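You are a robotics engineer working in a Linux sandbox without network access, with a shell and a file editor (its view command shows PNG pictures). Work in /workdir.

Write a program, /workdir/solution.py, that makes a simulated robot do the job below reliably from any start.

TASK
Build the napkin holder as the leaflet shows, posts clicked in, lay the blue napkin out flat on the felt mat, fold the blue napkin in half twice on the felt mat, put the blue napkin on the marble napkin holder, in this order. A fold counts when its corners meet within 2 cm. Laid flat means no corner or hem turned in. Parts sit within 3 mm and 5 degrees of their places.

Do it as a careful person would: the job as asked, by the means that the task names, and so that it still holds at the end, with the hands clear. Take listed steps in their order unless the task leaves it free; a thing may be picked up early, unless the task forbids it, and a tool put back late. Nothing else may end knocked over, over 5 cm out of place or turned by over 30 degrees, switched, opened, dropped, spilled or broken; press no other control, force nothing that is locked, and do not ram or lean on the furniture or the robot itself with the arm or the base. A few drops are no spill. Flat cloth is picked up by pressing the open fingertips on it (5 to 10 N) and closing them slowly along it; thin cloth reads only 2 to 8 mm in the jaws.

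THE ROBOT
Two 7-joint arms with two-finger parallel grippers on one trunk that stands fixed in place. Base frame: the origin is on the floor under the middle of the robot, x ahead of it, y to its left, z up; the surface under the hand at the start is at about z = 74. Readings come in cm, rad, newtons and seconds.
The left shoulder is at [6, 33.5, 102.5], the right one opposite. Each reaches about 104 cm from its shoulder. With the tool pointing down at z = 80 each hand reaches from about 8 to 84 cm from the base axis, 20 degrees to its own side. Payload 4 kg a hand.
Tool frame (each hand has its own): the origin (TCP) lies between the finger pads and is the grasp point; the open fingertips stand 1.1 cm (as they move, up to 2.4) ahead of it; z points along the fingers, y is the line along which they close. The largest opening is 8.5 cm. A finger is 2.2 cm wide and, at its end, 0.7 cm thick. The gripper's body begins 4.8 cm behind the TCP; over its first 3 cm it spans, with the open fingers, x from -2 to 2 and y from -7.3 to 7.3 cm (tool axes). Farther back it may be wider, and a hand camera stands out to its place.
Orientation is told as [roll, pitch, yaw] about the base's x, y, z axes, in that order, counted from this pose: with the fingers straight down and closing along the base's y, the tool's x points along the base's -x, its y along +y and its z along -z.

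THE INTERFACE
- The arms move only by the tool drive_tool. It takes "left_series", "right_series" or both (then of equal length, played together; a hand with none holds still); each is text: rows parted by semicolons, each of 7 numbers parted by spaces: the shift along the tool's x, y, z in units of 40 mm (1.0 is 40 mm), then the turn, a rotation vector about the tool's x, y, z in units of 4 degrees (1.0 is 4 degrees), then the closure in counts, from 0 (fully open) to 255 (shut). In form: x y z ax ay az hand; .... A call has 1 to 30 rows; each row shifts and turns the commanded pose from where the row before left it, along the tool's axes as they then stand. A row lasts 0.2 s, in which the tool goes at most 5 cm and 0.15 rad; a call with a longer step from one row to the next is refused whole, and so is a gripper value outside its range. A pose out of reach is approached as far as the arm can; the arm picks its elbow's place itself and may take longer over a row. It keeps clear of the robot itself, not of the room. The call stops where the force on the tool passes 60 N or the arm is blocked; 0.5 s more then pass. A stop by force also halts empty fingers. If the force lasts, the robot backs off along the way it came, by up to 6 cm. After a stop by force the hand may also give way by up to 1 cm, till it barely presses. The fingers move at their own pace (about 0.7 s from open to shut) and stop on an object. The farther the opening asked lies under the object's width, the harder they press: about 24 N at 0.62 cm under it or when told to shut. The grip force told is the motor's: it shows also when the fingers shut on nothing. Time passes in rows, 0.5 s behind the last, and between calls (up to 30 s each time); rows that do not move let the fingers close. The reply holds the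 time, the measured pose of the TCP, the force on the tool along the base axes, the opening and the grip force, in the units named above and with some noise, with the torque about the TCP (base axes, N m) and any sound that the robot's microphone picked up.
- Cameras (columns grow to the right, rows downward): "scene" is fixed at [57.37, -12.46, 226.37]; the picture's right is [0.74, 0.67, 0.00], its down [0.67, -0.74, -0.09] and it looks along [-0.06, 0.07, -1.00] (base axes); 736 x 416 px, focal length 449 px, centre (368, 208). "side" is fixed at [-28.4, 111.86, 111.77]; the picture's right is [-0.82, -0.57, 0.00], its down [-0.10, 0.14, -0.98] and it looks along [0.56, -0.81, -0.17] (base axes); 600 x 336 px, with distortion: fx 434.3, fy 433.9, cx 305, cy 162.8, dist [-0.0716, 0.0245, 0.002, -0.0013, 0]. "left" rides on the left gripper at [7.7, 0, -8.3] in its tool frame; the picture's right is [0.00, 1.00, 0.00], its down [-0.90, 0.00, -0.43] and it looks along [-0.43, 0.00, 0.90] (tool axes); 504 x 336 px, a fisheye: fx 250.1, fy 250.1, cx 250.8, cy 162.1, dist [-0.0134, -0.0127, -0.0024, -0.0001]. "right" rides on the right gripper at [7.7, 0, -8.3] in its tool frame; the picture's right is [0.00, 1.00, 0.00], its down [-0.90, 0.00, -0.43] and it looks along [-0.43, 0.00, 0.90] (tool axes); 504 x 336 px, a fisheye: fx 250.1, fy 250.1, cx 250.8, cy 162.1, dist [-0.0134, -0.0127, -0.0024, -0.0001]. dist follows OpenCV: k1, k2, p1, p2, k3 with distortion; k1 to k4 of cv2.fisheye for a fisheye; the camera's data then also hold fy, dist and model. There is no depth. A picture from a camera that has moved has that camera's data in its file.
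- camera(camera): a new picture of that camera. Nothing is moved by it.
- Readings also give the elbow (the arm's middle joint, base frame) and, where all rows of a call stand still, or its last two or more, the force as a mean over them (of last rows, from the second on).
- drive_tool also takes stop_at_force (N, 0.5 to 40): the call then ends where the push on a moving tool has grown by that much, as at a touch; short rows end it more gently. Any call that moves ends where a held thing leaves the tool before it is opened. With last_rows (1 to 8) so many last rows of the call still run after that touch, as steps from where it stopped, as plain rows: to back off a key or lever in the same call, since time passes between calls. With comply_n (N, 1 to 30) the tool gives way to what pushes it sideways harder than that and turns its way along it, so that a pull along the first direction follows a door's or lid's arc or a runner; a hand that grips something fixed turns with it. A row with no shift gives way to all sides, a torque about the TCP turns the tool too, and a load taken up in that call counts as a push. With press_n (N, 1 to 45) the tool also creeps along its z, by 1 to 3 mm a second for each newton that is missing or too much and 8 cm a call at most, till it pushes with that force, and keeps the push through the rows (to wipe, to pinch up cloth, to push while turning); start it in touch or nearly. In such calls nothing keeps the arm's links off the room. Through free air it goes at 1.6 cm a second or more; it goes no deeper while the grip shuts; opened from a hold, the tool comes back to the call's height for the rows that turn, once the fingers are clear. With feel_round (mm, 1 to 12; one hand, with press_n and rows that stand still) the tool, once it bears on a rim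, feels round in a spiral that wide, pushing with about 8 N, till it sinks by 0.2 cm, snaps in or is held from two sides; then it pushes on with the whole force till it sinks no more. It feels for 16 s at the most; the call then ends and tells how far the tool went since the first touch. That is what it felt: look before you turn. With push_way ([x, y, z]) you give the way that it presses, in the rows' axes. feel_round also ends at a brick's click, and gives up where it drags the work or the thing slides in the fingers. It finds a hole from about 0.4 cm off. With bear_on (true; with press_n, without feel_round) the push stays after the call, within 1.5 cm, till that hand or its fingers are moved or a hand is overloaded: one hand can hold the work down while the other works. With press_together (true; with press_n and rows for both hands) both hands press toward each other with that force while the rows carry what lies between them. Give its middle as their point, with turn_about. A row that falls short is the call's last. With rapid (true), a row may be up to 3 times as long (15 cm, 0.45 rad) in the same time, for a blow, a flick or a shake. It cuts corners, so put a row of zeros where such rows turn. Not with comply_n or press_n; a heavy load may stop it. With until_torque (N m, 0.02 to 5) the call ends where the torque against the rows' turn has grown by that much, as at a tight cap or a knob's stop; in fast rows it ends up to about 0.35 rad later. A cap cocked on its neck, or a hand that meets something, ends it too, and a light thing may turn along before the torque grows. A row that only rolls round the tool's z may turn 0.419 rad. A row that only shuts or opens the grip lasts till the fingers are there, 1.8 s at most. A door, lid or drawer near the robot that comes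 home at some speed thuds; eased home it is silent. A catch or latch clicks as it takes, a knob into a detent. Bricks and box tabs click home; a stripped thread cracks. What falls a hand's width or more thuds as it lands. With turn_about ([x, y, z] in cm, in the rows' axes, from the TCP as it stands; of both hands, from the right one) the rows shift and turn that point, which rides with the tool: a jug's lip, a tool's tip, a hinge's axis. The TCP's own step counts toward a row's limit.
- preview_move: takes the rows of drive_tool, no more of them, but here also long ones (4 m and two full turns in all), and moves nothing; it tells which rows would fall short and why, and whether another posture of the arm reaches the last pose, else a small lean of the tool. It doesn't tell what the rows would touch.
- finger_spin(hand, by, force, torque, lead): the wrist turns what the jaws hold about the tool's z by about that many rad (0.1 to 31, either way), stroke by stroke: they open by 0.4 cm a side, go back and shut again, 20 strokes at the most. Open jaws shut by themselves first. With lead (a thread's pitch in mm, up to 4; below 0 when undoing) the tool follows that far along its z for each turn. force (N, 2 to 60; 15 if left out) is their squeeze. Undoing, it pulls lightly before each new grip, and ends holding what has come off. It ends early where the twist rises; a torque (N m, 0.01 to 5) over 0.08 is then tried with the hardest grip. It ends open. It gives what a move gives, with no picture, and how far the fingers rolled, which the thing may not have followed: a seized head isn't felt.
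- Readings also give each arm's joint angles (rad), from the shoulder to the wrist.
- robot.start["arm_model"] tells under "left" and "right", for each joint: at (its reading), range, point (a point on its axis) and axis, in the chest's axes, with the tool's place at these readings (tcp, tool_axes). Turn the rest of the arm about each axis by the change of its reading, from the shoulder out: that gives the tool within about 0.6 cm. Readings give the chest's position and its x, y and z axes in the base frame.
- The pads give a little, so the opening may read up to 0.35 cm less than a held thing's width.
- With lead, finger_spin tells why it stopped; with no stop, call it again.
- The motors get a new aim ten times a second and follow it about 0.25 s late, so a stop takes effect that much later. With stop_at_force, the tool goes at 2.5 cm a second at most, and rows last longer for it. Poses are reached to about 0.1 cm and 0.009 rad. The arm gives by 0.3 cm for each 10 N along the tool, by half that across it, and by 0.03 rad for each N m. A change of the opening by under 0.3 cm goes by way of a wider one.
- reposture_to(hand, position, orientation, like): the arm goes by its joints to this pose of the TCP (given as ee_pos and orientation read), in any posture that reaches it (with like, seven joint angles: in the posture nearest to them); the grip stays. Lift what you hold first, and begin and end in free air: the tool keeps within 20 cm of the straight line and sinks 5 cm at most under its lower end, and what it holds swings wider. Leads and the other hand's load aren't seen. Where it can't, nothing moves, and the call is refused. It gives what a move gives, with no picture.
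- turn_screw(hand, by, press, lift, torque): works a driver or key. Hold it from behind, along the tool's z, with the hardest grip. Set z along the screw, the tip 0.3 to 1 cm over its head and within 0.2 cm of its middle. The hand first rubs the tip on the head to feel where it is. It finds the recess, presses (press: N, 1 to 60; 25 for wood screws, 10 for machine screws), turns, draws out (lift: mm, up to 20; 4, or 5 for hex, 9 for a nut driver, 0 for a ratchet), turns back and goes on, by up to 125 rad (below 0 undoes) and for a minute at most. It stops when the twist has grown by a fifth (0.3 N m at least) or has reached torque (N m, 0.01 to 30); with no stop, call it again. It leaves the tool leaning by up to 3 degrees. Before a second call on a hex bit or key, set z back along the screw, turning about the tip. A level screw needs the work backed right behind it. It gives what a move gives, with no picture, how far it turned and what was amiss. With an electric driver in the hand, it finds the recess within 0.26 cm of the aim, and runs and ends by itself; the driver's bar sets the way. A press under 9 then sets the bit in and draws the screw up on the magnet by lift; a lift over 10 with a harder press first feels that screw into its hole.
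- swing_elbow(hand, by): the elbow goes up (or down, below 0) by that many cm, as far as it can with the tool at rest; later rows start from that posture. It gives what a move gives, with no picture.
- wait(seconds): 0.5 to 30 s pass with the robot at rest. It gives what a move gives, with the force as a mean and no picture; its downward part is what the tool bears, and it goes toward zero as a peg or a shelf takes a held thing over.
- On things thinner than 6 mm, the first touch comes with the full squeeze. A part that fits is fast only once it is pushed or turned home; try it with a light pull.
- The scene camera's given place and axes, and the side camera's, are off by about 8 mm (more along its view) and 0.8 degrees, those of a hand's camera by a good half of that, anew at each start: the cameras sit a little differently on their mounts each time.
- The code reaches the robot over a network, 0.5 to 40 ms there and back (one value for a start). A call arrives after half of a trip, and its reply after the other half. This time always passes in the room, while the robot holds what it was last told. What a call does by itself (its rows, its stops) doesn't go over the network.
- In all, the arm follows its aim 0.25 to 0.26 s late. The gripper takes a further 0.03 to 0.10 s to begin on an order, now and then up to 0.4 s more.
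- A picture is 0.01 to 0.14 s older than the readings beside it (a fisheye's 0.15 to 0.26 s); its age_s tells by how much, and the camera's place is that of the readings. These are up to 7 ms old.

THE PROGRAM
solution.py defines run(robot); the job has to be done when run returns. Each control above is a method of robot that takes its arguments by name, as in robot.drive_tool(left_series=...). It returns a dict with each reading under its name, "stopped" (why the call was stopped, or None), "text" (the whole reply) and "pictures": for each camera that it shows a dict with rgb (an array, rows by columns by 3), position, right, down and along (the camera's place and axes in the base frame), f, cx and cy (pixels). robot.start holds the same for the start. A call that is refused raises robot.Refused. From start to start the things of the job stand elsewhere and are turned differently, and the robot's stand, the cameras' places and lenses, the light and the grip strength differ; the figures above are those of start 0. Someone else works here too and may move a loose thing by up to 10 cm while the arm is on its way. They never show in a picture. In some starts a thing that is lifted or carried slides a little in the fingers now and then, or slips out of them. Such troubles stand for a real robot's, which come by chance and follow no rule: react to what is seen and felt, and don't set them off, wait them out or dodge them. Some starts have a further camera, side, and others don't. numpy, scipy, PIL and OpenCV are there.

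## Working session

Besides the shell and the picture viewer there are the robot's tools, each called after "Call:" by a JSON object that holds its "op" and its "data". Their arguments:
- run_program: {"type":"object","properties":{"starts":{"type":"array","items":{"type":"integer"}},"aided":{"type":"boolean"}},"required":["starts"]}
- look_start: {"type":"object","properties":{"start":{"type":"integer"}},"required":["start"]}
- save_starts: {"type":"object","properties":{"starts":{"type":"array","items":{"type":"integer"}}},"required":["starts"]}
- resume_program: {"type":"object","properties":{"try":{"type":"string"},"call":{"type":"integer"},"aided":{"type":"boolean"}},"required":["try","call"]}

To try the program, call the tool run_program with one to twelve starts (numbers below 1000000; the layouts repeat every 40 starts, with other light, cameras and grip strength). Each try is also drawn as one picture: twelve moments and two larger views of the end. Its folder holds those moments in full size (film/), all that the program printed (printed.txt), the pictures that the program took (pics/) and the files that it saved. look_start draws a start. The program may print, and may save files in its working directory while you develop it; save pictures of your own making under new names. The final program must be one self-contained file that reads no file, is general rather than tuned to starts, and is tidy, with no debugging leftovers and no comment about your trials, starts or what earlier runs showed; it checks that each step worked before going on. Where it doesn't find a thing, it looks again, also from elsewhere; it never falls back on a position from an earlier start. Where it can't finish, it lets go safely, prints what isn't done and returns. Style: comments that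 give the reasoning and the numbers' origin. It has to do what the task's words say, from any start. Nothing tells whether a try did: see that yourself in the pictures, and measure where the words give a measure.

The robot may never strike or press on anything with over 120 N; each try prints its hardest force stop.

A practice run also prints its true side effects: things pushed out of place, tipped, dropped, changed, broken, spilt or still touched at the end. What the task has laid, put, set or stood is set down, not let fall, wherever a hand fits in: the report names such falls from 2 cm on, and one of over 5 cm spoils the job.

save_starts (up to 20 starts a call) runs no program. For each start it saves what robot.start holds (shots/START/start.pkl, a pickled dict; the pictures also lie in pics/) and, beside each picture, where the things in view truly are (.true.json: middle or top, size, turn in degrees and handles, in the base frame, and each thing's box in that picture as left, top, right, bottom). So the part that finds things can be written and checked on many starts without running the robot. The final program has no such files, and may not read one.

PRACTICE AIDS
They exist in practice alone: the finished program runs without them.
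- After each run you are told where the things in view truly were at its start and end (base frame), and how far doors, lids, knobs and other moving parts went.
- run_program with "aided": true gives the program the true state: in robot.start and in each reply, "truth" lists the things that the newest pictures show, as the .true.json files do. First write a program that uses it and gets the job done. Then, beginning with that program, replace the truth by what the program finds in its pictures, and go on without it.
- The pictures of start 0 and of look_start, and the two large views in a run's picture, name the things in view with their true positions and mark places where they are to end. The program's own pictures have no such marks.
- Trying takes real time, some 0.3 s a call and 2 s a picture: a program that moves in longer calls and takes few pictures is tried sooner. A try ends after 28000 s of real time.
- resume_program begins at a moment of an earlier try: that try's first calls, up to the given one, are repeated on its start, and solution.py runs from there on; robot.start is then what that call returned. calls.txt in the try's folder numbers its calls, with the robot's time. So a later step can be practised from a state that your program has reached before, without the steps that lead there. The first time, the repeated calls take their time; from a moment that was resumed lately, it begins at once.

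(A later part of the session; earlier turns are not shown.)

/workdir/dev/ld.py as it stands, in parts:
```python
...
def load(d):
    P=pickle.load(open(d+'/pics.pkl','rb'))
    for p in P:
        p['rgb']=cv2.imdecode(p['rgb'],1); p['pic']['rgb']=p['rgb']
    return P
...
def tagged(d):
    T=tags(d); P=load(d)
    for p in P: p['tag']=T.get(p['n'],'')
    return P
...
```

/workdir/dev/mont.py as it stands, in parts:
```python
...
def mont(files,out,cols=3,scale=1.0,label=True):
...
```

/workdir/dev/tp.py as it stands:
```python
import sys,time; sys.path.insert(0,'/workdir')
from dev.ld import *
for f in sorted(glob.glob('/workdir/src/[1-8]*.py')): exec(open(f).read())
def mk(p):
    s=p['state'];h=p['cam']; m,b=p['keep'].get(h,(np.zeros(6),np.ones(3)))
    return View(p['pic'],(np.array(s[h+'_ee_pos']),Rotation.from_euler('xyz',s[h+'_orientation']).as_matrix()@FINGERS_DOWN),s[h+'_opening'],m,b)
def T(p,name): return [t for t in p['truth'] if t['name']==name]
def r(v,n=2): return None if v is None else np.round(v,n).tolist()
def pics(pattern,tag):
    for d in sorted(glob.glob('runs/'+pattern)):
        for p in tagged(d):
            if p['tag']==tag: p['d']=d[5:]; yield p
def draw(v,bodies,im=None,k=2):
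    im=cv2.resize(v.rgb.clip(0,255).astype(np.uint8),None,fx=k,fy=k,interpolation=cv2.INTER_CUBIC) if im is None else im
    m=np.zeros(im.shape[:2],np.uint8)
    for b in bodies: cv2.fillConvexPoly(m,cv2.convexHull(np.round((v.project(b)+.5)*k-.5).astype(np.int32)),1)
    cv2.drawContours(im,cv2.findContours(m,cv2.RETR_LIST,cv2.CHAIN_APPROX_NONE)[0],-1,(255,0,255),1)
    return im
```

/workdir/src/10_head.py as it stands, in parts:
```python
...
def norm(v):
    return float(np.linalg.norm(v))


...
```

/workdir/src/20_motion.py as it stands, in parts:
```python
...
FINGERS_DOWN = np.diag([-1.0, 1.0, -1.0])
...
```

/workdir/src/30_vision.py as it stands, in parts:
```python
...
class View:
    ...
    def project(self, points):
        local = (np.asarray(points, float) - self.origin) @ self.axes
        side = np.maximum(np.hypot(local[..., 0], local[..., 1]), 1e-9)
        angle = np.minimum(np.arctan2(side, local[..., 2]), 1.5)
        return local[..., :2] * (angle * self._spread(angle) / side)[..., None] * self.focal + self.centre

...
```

View /workdir/tmp/a.png

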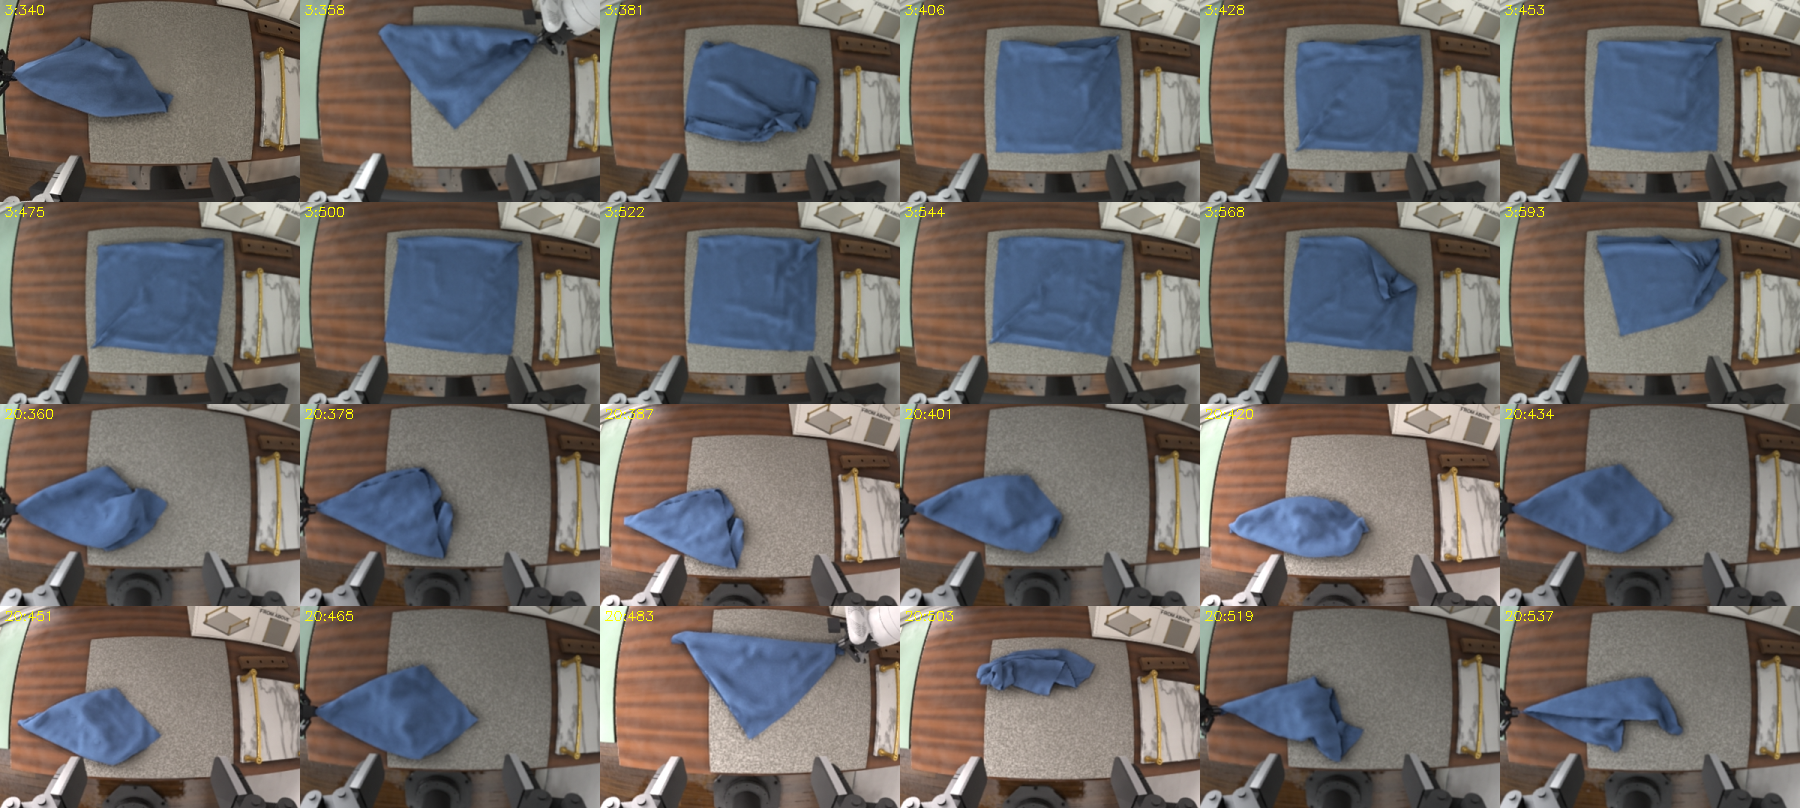

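```bash
cd /workdir && python - <<'E'
exec(open('dev/tp.py').read())
import re
for s in (0,3,6,20):
    d='runs/043_start%d'%s
    L=open(d+'/log.txt').read().split('\n')
    P=tagged(d)
    print('==',s)
    last=None
    for p in P:
        n=T(p,'blue napkin')
        if not n: continue
        C=np.array(n[0]['own_corners'])
        st=p['state']
        if p['tag']=='close_look' and p['cam']=='left': lastC=C; lastn=p['n']
        if p['tag']=='overview' and p['cam']=='right':
            h=np.array(st['left_ee_pos'])
            # pinch position
            pin=[l for l in L if 'press_n' in l and lastn<int(l.split()[0])<p['n']]
            xy=np.array(eval(re.search(r'L (\[[^\]]*\])',pin[0]).group(1)))
            print(p['n'],'pinch->corners',r(np.linalg.norm(lastC[:,:2]-xy[:2],axis=1),0),'o',st['left_opening'],'after',r(np.linalg.norm(C[:,:2]-h[:2],axis=1),0),'z',r(C[:,2]-74.5,1),n[0]['lies_open'])
E
```

```text
== 0
223 pinch->corners [11.0, 22.0, 10.0, 2.0] o 0.19 after [32.0, 47.0, 22.0, 2.0] z [0.1, 0.2, -0.2, 1.5] 0.45
279 pinch->corners [23.0, 25.0, 2.0, 33.0] o 0.18 after [48.0, 28.0, 2.0, 28.0] z [0.1, 0.2, 2.0, 0.1] 0.44
== 3
230 pinch->corners [15.0, 22.0, 17.0, 9.0] o 0.24 after [30.0, 37.0, 13.0, 8.0] z [0.1, 0.1, -0.4, -0.4] 0.3
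248 pinch->corners [6.0, 2.0, 22.0, 33.0] o 0.16 after [32.0, 2.0, 28.0, 42.0] z [0.2, -0.4, 1.6, 0.4] 0.38
266 pinch->corners [10.0, 40.0, 13.0, 7.0] o 0.24 after [28.0, 39.0, 23.0, 5.0] z [0.1, 1.3, -0.4, -0.4] 0.36
289 pinch->corners [28.0, 38.0, 24.0, 6.0] o 0.26 after [30.0, 38.0, 25.0, 4.0] z [0.1, 2.9, 0.1, -0.4] 0.37
307 pinch->corners [16.0, 1.0, 25.0, 40.0] o 0.17 after [30.0, 1.0, 30.0, 39.0] z [0.5, 3.7, 1.5, 0.1] 0.34
340 pinch->corners [30.0, 2.0, 30.0, 40.0] o 0.2 after [20.0, 1.0, 29.0, 44.0] z [-0.4, 4.2, 0.1, 0.1] 0.4
== 6
230 pinch->corners [10.0, 20.0, 9.0, 2.0] o 0.13 after [28.0, 44.0, 22.0, 2.0] z [0.3, 0.4, -0.1, 1.4] 0.37
== 20
250 pinch->corners [14.0, 21.0, 13.0, 6.0] o 0.22 after [25.0, 39.0, 12.0, 5.0] z [0.1, 0.4, -0.5, -0.3] 0.44
268 pinch->corners [23.0, 2.0, 30.0, 36.0] o 0.16 after [26.0, 2.0, 32.0, 41.0] z [0.1, 0.5, 0.1, 0.1] 0.42
286 pinch->corners [17.0, 43.0, 12.0, 4.0] o 0.19 after [25.0, 38.0, 33.0, 3.0] z [1.0, 0.3, 0.9, -0.4] 0.28
309 pinch->corners [25.0, 38.0, 33.0, 2.0] o 0.28 after [19.0, 43.0, 33.0, 2.0] z [-0.5, 0.2, 0.2, -0.4] 0.4
342 pinch->corners [20.0, 43.0, 33.0, 4.0] o 0.24 after [24.0, 39.0, 31.0, 2.0] z [0.0, 0.1, 0.8, -0.3] 0.3
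360 pinch->corners [17.0, 2.0, 9.0, 35.0] o 0.25 after [25.0, 0.0, 33.0, 42.0] z [0.2, 0.6, 0.0, 1.0] 0.4
378 pinch->corners [15.0, 41.0, 8.0, 2.0] o 0.17 after [28.0, 38.0, 34.0, 1.0] z [0.8, 0.1, 3.3, -0.4] 0.38
401 pinch->corners [26.0, 35.0, 31.0, 1.0] o 0.25 after [31.0, 40.0, 24.0, 1.0] z [1.3, 0.6, 0.0, 0.2] 0.36
434 pinch->corners [30.0, 41.0, 21.0, 3.0] o 0.18 after [31.0, 45.0, 24.0, 2.0] z [1.4, 0.5, 0.1, 1.9] 0.41
465 pinch->corners [31.0, 45.0, 24.0, 2.0] o 0.22 after [31.0, 45.0, 25.0, 2.0] z [1.6, 1.1, 0.1, 1.8] 0.44
519 pinch->corners [31.0, 12.0, 3.0, 30.0] o 0.18 after [41.0, 30.0, 2.0, 31.0] z [0.1, 0.1, 0.4, 4.5] 0.3
537 pinch->corners [2.0, 15.0, 39.0, 9.0] o 0.24 after [2.0, 25.0, 46.0, 32.0] z [1.1, 0.1, 0.1, 0.1] 0.33
```

```bash
cd /workdir && python - <<'E'
exec(open('dev/tp.py').read())
ims=[]
for s,ns in ((3,(216,231,249,275,290,326)),(20,(236,251,269,295,343,361))):
    P=[p for p in tagged('runs/043_start%d'%s) if p['tag']=='close_look']
    for n in ns:
        p=[p for p in P if p['n']>n][0]
        v=mk(p); im=p['rgb'].copy()
        for c in T(p,'blue napkin')[0]['own_corners']:
            q=v.project(np.array(c)); cv2.circle(im,(int(q[0]),int(q[1])),5,(255,0,0),1)
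        im=cv2.resize(im[:300,60:440],None,fx=.85,fy=.85,interpolation=cv2.INTER_AREA); cv2.putText(im,'%d:%d'%(s,p['n']),(4,14),0,0.45,(255,255,0),1); ims.append(im)
mont(ims,'tmp/a.png',6)
E
```

```text
(no output)
```

View /workdir/tmp/a.png

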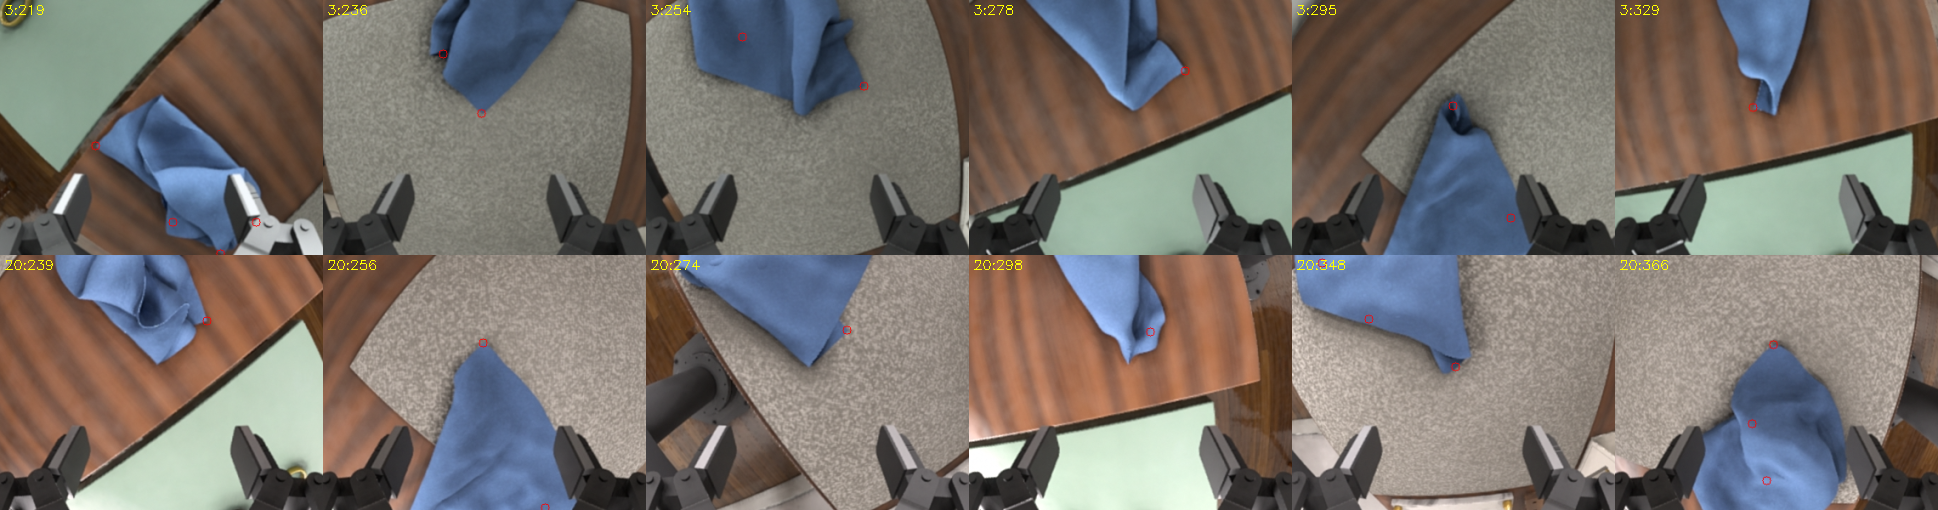

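```bash
cd /workdir && python - <<'E'
exec(open('dev/tp.py').read())
import re
ims=[]
for s in (0,3,6,20):
    d='runs/043_start%d'%s
    L=open(d+'/log.txt').read().split('\n')
    P={p['n']:p for p in tagged(d)}
    cur=[];seen=0
    for i,l in enumerate(L):
        if l.startswith('## LOOK close_look'): n=int(l.split()[-1])
        if l.startswith('## CORNER'):
            cur.append((n,l))
            if 'None' in l:
                if seen<1: ims.append((s,P[n],'None',None))
                seen+=1; cur=[]
        if l.startswith('## PINCHED'):
            o=eval(l[11:])
            for (n,c),v in zip(cur,o):
                if v<0.045:
                    h=c.split()[2]
                    pl=[x for x in L[i-4:i] if 'press_n' in x][0]
                    m=re.search(h[0].upper()+r' (\[[^\]]*\]) (\[[^\]]*\]) F(\[[^\]]*\])',pl)
                    print(s,n,c[10:],m.groups())
                    ims.append((s,P[n],'miss',(eval(m.group(1)),eval(m.group(2)))))
            cur=[]
out=[]
for s,p,t,pose in ims:
    v=mk(p); im=p['rgb'].copy()
    if pose:
        R=Rotation.from_euler('xyz',pose[1],degrees=True).as_matrix()@FINGERS_DOWN; c=np.array(pose[0])+2.45*R[:,2]
        for sg in (-1,1):
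            q=v.project(np.array([c+R[:,0]*a+R[:,1]*sg*b for a,b in((-1.1,1.8),(1.1,1.8),(1.1,2.5),(-1.1,2.5))])); cv2.polylines(im,[q.astype(np.int32)],1,(255,0,0),1)
    im=cv2.resize(im[:300,60:440],None,fx=.85,fy=.85,interpolation=cv2.INTER_AREA); cv2.putText(im,'%d:%d %s'%(s,p['n'],t),(4,14),0,0.45,(255,255,0),1); out.append(im)
mont(out,'tmp/a.png',6)
E
```

```text
0 226 right ([47.7, -1.5], 85, 96) ('[48.09, 0.57, 77.01]', '[0.2, 0.2, -95.5]', '[-0.5, -1.3, 9.3]')
3 313 left ([47.5, 6.9], 107, 93) ('[47.01, 8.35, 76.98]', '[0.2, -0.4, -73.3]', '[-0.2, 0.2, 7.6]')
3 413 right ([33.3, -15.4], 47, 97) ('[34.72, -13.91, 77.02]', '[-0.2, 0.1, -132.6]', '[-0.1, 1.6, 7.0]')
3 460 right ([32.8, -13.7], 43, 95) ('[34.12, -12.12, 77.02]', '[-0.1, 0.0, -137.0]', '[0.1, 2.2, 6.3]')
3 503 left ([32.9, -12.1], 39, 99) ('[34.5, -11.15, 77.01]', '[0.5, -0.1, -141.7]', '[1.0, 0.5, 8.5]')
3 529 right ([33.4, -12.9], 41, 100) ('[34.83, -11.55, 77.03]', '[-0.2, 0.1, -139.1]', '[0.2, 0.1, 6.8]')
20 315 left ([60.7, -11.1], 96, 89) ('[60.75, -9.29, 77.0]', '[0.1, -0.2, -84.7]', '[-1.0, -0.6, 8.5]')
20 437 right ([53.6, -13.2], 87, 93) ('[53.73, -11.33, 77.0]', '[0.0, 0.3, -93.2]', '[-1.7, -0.5, 8.4]')
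```

View /workdir/tmp/a.png

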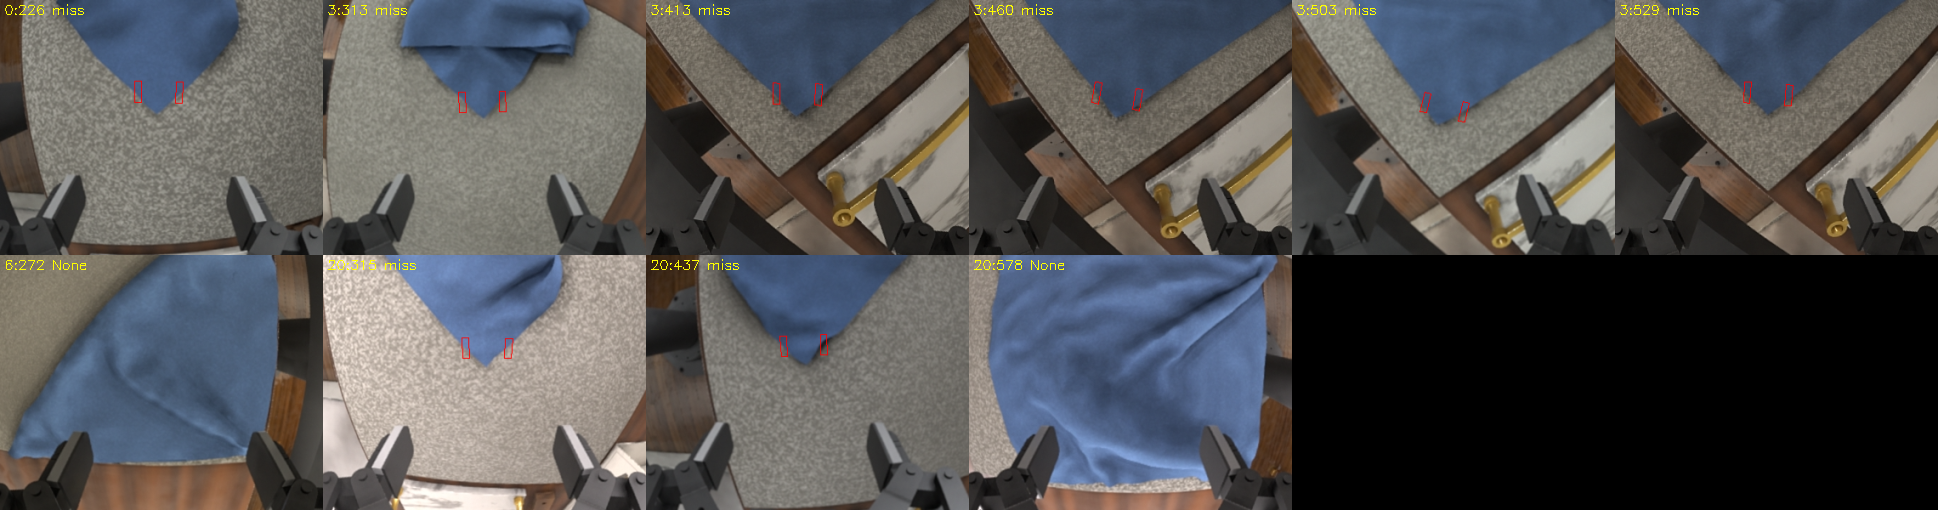

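```bash
cd /workdir && grep -n -B3 -A2 -E "leant" runs/043_start0/log.txt | cut -c1-330 | head -14; grep -nE "^[A-Z_, ]+ = " src/35_parts.py src/50_holder.py | cut -c1-170; python - <<'E'
import json,glob
o=[]
for s in range(26):
    f=glob.glob('/workdir/shots/%d/pics/*scene.true.json'%s)
    if not f: continue
    J=json.load(open(f[0])); J=J if isinstance(J,list) else J.get('things',J)
    m=[t for t in J if t['name']=='felt mat'][0]
    o.append((s,m['top'][:2],m.get('yaw')))
print(o)
E
for s in 0 3 6 20; do grep -oE "R \[.*" runs/043_start$s/log.txt | grep -oE "q-?[0-9.]+" | sort | uniq -c | tr '\n' ' '; echo; done
```

```text
425-310 457.1 (798) drive  | L [31.19, 22.33, 77.51] [0.0, 0.3, 134.5] F[-0.4, -0.3, 0.0] o3.65/0 e30,139 q-0.3,0.7,0.3,-0.3 | R [30.76, -10.14, 77.41] [0.2, -0.3, -135.4] F[-1.4, 0.4, 0.7] o3.58/0 e-30,132 q-0.9,1.1,0.7,-1.0 
426-311 458.2 (799) drive  | L [31.18, 22.31, 84.43] [-0.2, 0.3, 134.5] F[-0.6, 0.2, -0.7] o3.69/0 e35,142 q-0.6,0.4,0.6,-0.1 | R [30.81, -10.16, 84.43] [0.3, -0.2, -135.4] F[0.0, 0.0, 0.6] o3.58/0 e-34,136 q-1.1,0.8,0.9,-0.8 
427-312 459.3 (800) drive  | R [30.76, -10.02, 91.98] [0.2, -0.2, -135.5] F[-0.1, -0.5, 0.4] o3.58/0 e-37,138 q-1.3,0.6,1.1,-0.7 
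428:313 461.1 (802) drive  | R [31.51, -26.35, 98.44] [0.3, 0.5, -163.4] F[-0.9, 0.5, 0.7] o8.48/0 e-48,141 q-1.7,0.4,1.2,-0.5 the right upper arm leant on something, up to 20 N / stops so far: 1 / stopped in row 6 (right hand): the arm was blocked
429:314 462.0 (803) drive  | L [31.13, 22.37, 87.75] [-0.1, 0.3, 134.5] F[-0.1, 0.3, 0.3] o3.63/0 e36,143 q-0.7,0.3,0.7,0.1 the right upper arm leant on something, up to 12 N / stops so far: 1
430:315 464.3 (805) drive  | L [46.87, 4.97, 114.15] [0.2, 19.4, 179.8] F[0.4, -0.1, -0.9] o8.52/0 e30,143 q-0.6,0.4,1.4,-0.9 the right upper arm leant on something, up to 9 N / stops so far: 1
431:316 465.3 (805) wait {'seconds': 0.5} | L [46.85, 5.01, 114.1] [0.1, 19.5, 179.6] F[-0.2, 0.5, -0.3] o8.52/0 e30,143 q-0.6,0.4,1.4,-0.9 | R [31.5, -26.39, 98.43] [0.4, 0.4, -163.5] F[-0.3, -0.1, 0.2] o8.48/0 e-48,141 q-1.7,0.4,1.2,-0.5 the right upper arm leant on something, up to 10 N / stops so far: 1
432-## LOOK overview 317
433-317 pic#50 left ([[29.5, -12.3, 73.9], [65.2, -12.0, 75.8], [65.3, 24.4, 75.0], [30.2, 22.8, 72.7]], 0.96)
src/35_parts.py:6:MAT_HALF = np.array([20.8, 21.3])
src/35_parts.py:7:MARBLE_Z, MARBLE_HALF = 75.5, 13.0
src/35_parts.py:8:SOCKET_Z, SOCKET_OFF = 76.8, 11.7  # a socket's rim, and its offset from the marble's middle
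src/35_parts.py:9:POST_HALF = 3.75
src/35_parts.py:10:POST_IN_BLOCK_Z, POST_SEATED_Z, RAIL_SEATED_Z = 78.35, 79.5, 82.3  # heights of the parts' middles
src/35_parts.py:12:POST_PROFILE = (((-3.75, 0.22), (-2.7, 0.44)), ((-2.73, 0.63), (-1.0, 0.53)), ((-1.0, 0.53), (2.2, 0.53)),
src/35_parts.py:14:CIRCLE = np.array([way(angle) for angle in np.arange(16) * math.pi / 8])
src/50_holder.py:8:SOCKETS = (((-1, -1), 60 * DEG), ((-1, 1), 60 * DEG), ((1, 1), 125 * DEG), ((1, -1), 125 * DEG))
src/50_holder.py:9:POST_LEAN = -15 * DEG  # lets the camera see the post's foot past the fingertips
src/50_holder.py:10:RAIL_GRIP_OFF = 3.2  # so far from its middle, the far eye is in the camera's view
src/50_holder.py:11:HAND = "right"
[(0, [52.8, 2.0], -90.0), (1, [62.8, -3.0], -90.0), (2, [62.8, -3.0], -90.0), (3, [47.8, 2.0], -90.0), (4, [57.8, -8.0], -90.0), (5, [57.8, -3.0], -90.0), (6, [47.8, -8.0], -90.0), (7, [57.8, -13.0], -90.0), (8, [52.8, -3.0], -90.0), (9, [52.8, -13.0], -90.0), (10, [52.8, -3.0], -90.0), (11, [47.8, -3.0], -90.0), (12, [62.8, -8.0], -90.0), (13, [57.8, -13.0], -90.0), (14, [52.8, -8.0], -90.0), (15, [52.8, -3.0], -90.0), (16, [57.8, -3.0], -90.0), (17, [62.8, -13.0], -90.0), (18, [57.8, -8.0], -90.0), (19, [57.8, -8.0], -90.0), (20, [62.8, -13.0], -90.0), (21, [52.8, -13.0], -90.0), (22, [52.8, -3.0], -90.0), (23, [52.8, -13.0], -90.0), (24, [52.8, -8.0], -90.0), (25, [62.8, -13.0], -90.0)]
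     27 q-0.0       7 q-0.1      36 q-0.2      24 q-0.3       3 q-0.4      16 q-0.6       9 q-0.7       3 q-0.8       5 q-0.9       2 q-1.0      10 q-1.1       3 q-1.2       3 q-1.3       1 q-1.6       2 q-1.7      15 q0.0      38 q0.1      15 q0.2       2 q0.3 
      2 q-0.0      68 q-0.1      59 q-0.2      81 q-0.3      25 q-0.4       7 q-0.5      23 q-0.6      15 q-0.7      15 q-0.8       8 q-0.9       6 q-1.0       2 q-1.1       1 q-1.2       1 q-1.4      13 q0.0      28 q0.1      10 q0.2       2 q0.3 
     10 q-0.0      41 q-0.1      41 q-0.2       7 q-0.3       2 q-0.5       2 q-0.7      11 q-0.8       3 q-0.9       3 q-1.0       1 q-1.5       1 q-1.7      35 q-1.8      11 q-1.9      11 q-2.0      25 q0.0      25 q0.1      10 q0.2       9 q0.3       2 q0.4       1 q0.5       1 q1.0 
      3 q-0.0      19 q-0.1      11 q-0.2       8 q-0.3      12 q-0.4      18 q-0.5      38 q-0.6       8 q-0.7       4 q-0.8       1 q-1.0       8 q0.0      25 q0.1      44 q0.2      34 q0.3      15 q0.4      45 q0.5      35 q0.6       2 q0.7 
```

```bash
cd /workdir && python - <<'E'
import json,glob
import numpy as np
for s in range(0,26,3):
    f=glob.glob('/workdir/shots/%d/pics/*scene.true.json'%s)
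    J=json.load(open(f[0])); J=J if isinstance(J,list) else J.get('things',J)
    m=[t for t in J if t['name']=='felt mat'][0]['top']
    if s==0: print(sorted({t['name'] for t in J}))
    for t in J:
        if 'leaflet' in t['name'] or 'block' in t['name']:
            print(s,{k:(np.round(np.array(v)-[m[0],m[1],0],1).tolist() if k in('centre','top') else v) for k,v in t.items() if k not in('box',)})
E
sed -n 1,60p src/50_holder.py
```

```text
['blue napkin', 'brass post', 'brass rail', 'felt mat', 'marble napkin holder', 'napkin holder', 'napkin holder leaflet', 'post block']
0 {'name': 'post block', 'centre': [17.1, -32.9, 74.8], 'size': [4.0, 21.0, 1.7], 'yaw': -1.0, 'tilt': 0, 'foot_top_z': [74.0, 75.7]}
0 {'name': 'napkin holder leaflet', 'centre': [31.3, -33.0, 87.3], 'size': [42.0, 19.3, 26.5], 'yaw': -90.0, 'tilt': 0, 'foot_top_z': [74.0, 100.5]}
3 {'name': 'post block', 'centre': [17.5, -34.6, 74.8], 'size': [4.0, 21.0, 1.7], 'yaw': 3.0, 'tilt': 0, 'foot_top_z': [74.0, 75.7]}
3 {'name': 'napkin holder leaflet', 'centre': [31.3, -33.0, 87.3], 'size': [42.0, 19.3, 26.5], 'yaw': -90.0, 'tilt': 0, 'foot_top_z': [74.0, 100.5]}
6 {'name': 'post block', 'centre': [17.9, -36.4, 74.8], 'size': [4.0, 21.0, 1.7], 'yaw': -1.0, 'tilt': 0, 'foot_top_z': [74.0, 75.7]}
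6 {'name': 'napkin holder leaflet', 'centre': [31.3, -33.0, 87.3], 'size': [42.0, 19.3, 26.5], 'yaw': -90.0, 'tilt': 0, 'foot_top_z': [74.0, 100.5]}
15 {'name': 'post block', 'centre': [16.5, -32.4, 74.8], 'size': [4.0, 21.0, 1.7], 'yaw': -9.0, 'tilt': 0, 'foot_top_z': [74.0, 75.7]}
15 {'name': 'napkin holder leaflet', 'centre': [31.6, -31.7, 87.3], 'size': [42.0, 19.3, 26.5], 'yaw': -90.0, 'tilt': 0, 'foot_top_z': [74.0, 100.5]}
18 {'name': 'post block', 'centre': [15.1, -36.0, 74.8], 'size': [4.0, 21.0, 1.7], 'yaw': -12.0, 'tilt': 0, 'foot_top_z': [74.0, 75.7]}
18 {'name': 'napkin holder leaflet', 'centre': [30.7, -28.7, 87.3], 'size': [42.0, 19.3, 26.5], 'yaw': -91.0, 'tilt': 0, 'foot_top_z': [74.0, 100.5]}
21 {'name': 'post block', 'centre': [15.0, -34.6, 74.8], 'size': [4.0, 21.0, 1.7], 'yaw': -2.0, 'tilt': 0, 'foot_top_z': [74.0, 75.7]}
21 {'name': 'napkin holder leaflet', 'centre': [30.7, -31.1, 87.3], 'size': [42.0, 19.3, 26.5], 'yaw': -90.0, 'tilt': 0, 'foot_top_z': [74.0, 100.5]}
24 {'name': 'post block', 'centre': [15.9, -39.1, 74.8], 'size': [4.0, 21.0, 1.7], 'yaw': -5.0, 'tilt': 0, 'foot_top_z': [74.0, 75.7]}
24 {'name': 'napkin holder leaflet', 'centre': [31.5, -32.5, 87.3], 'size': [42.0, 19.3, 26.5], 'yaw': -90.0, 'tilt': 0, 'foot_top_z': [74.0, 100.5]}

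# ---------------------------------------------------------------------------------------------
# Building the holder, with the right hand
# ---------------------------------------------------------------------------------------------

# Each socket (ahead, left) with the side for the camera there. In this order, and with the posts
# taken from the left, the camera never passes over a seated post; the wall and the leaflet stay clear.
SOCKETS = (((-1, -1), 60 * DEG), ((-1, 1), 60 * DEG), ((1, 1), 125 * DEG), ((1, -1), 125 * DEG))
POST_LEAN = -15 * DEG  # lets the camera see the post's foot past the fingertips
RAIL_GRIP_OFF = 3.2  # so far from its middle, the far eye is in the camera's view
HAND = "right"


class Builder:
    def __init__(self, bench):
        self.bench, self.arms = bench, bench.arms
        self.seated, self.stray = [], False

    def build(self):
        for corner, side in SOCKETS:
            for _ in range(5):
                if self.set_post(np.array(corner), side):
                    break
            else:
                raise Failed("a post is not clicked in")
        for side in (-1, 1):
            for _ in range(5):
                if self.set_rail(side):
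                    break
            else:
                raise Failed("a rail is not on its posts")

    def holds(self, least):
        return least < self.arms.opening(HAND) < least + 1.1

    def touch_down(self, position, axes, floor):
        """Sink with open fingers till they touch, and back off a little; False if they land too high."""
        arms = self.arms
        ahead = -2.45 * axes[2, 2] + 1.1 * abs(axes[2, 0])  # from the TCP down to the fingers' lowest corner
        arms.settle(HAND, at(position, floor + ahead + 2.0), axes)
        arms.shift(HAND, -UP * 2.6, speed=2.5, stop_at_force=3)
        height = arms.position(HAND)[2] - ahead - floor
        arms.shift(HAND, UP * 0.12)
        return height < 0.5

    def release(self, rise_to=90):
        self.arms.go(HAND, grip=grip_for(3.0), rest=1)
        self.bench.rise(HAND, rise_to)

    def set_down(self, position, axes):
        """Lower what the hand holds at a pose till it bears, and let go."""
        self.arms.go(HAND, position, axes, speed=12)
        self.arms.shift(HAND, -UP * 6, speed=2.5, stop_at_force=2.5)
        self.release()

    # Posts

    def two_views(self, point, z):
        bench = self.bench
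        bench.rise(HAND, 90)
```

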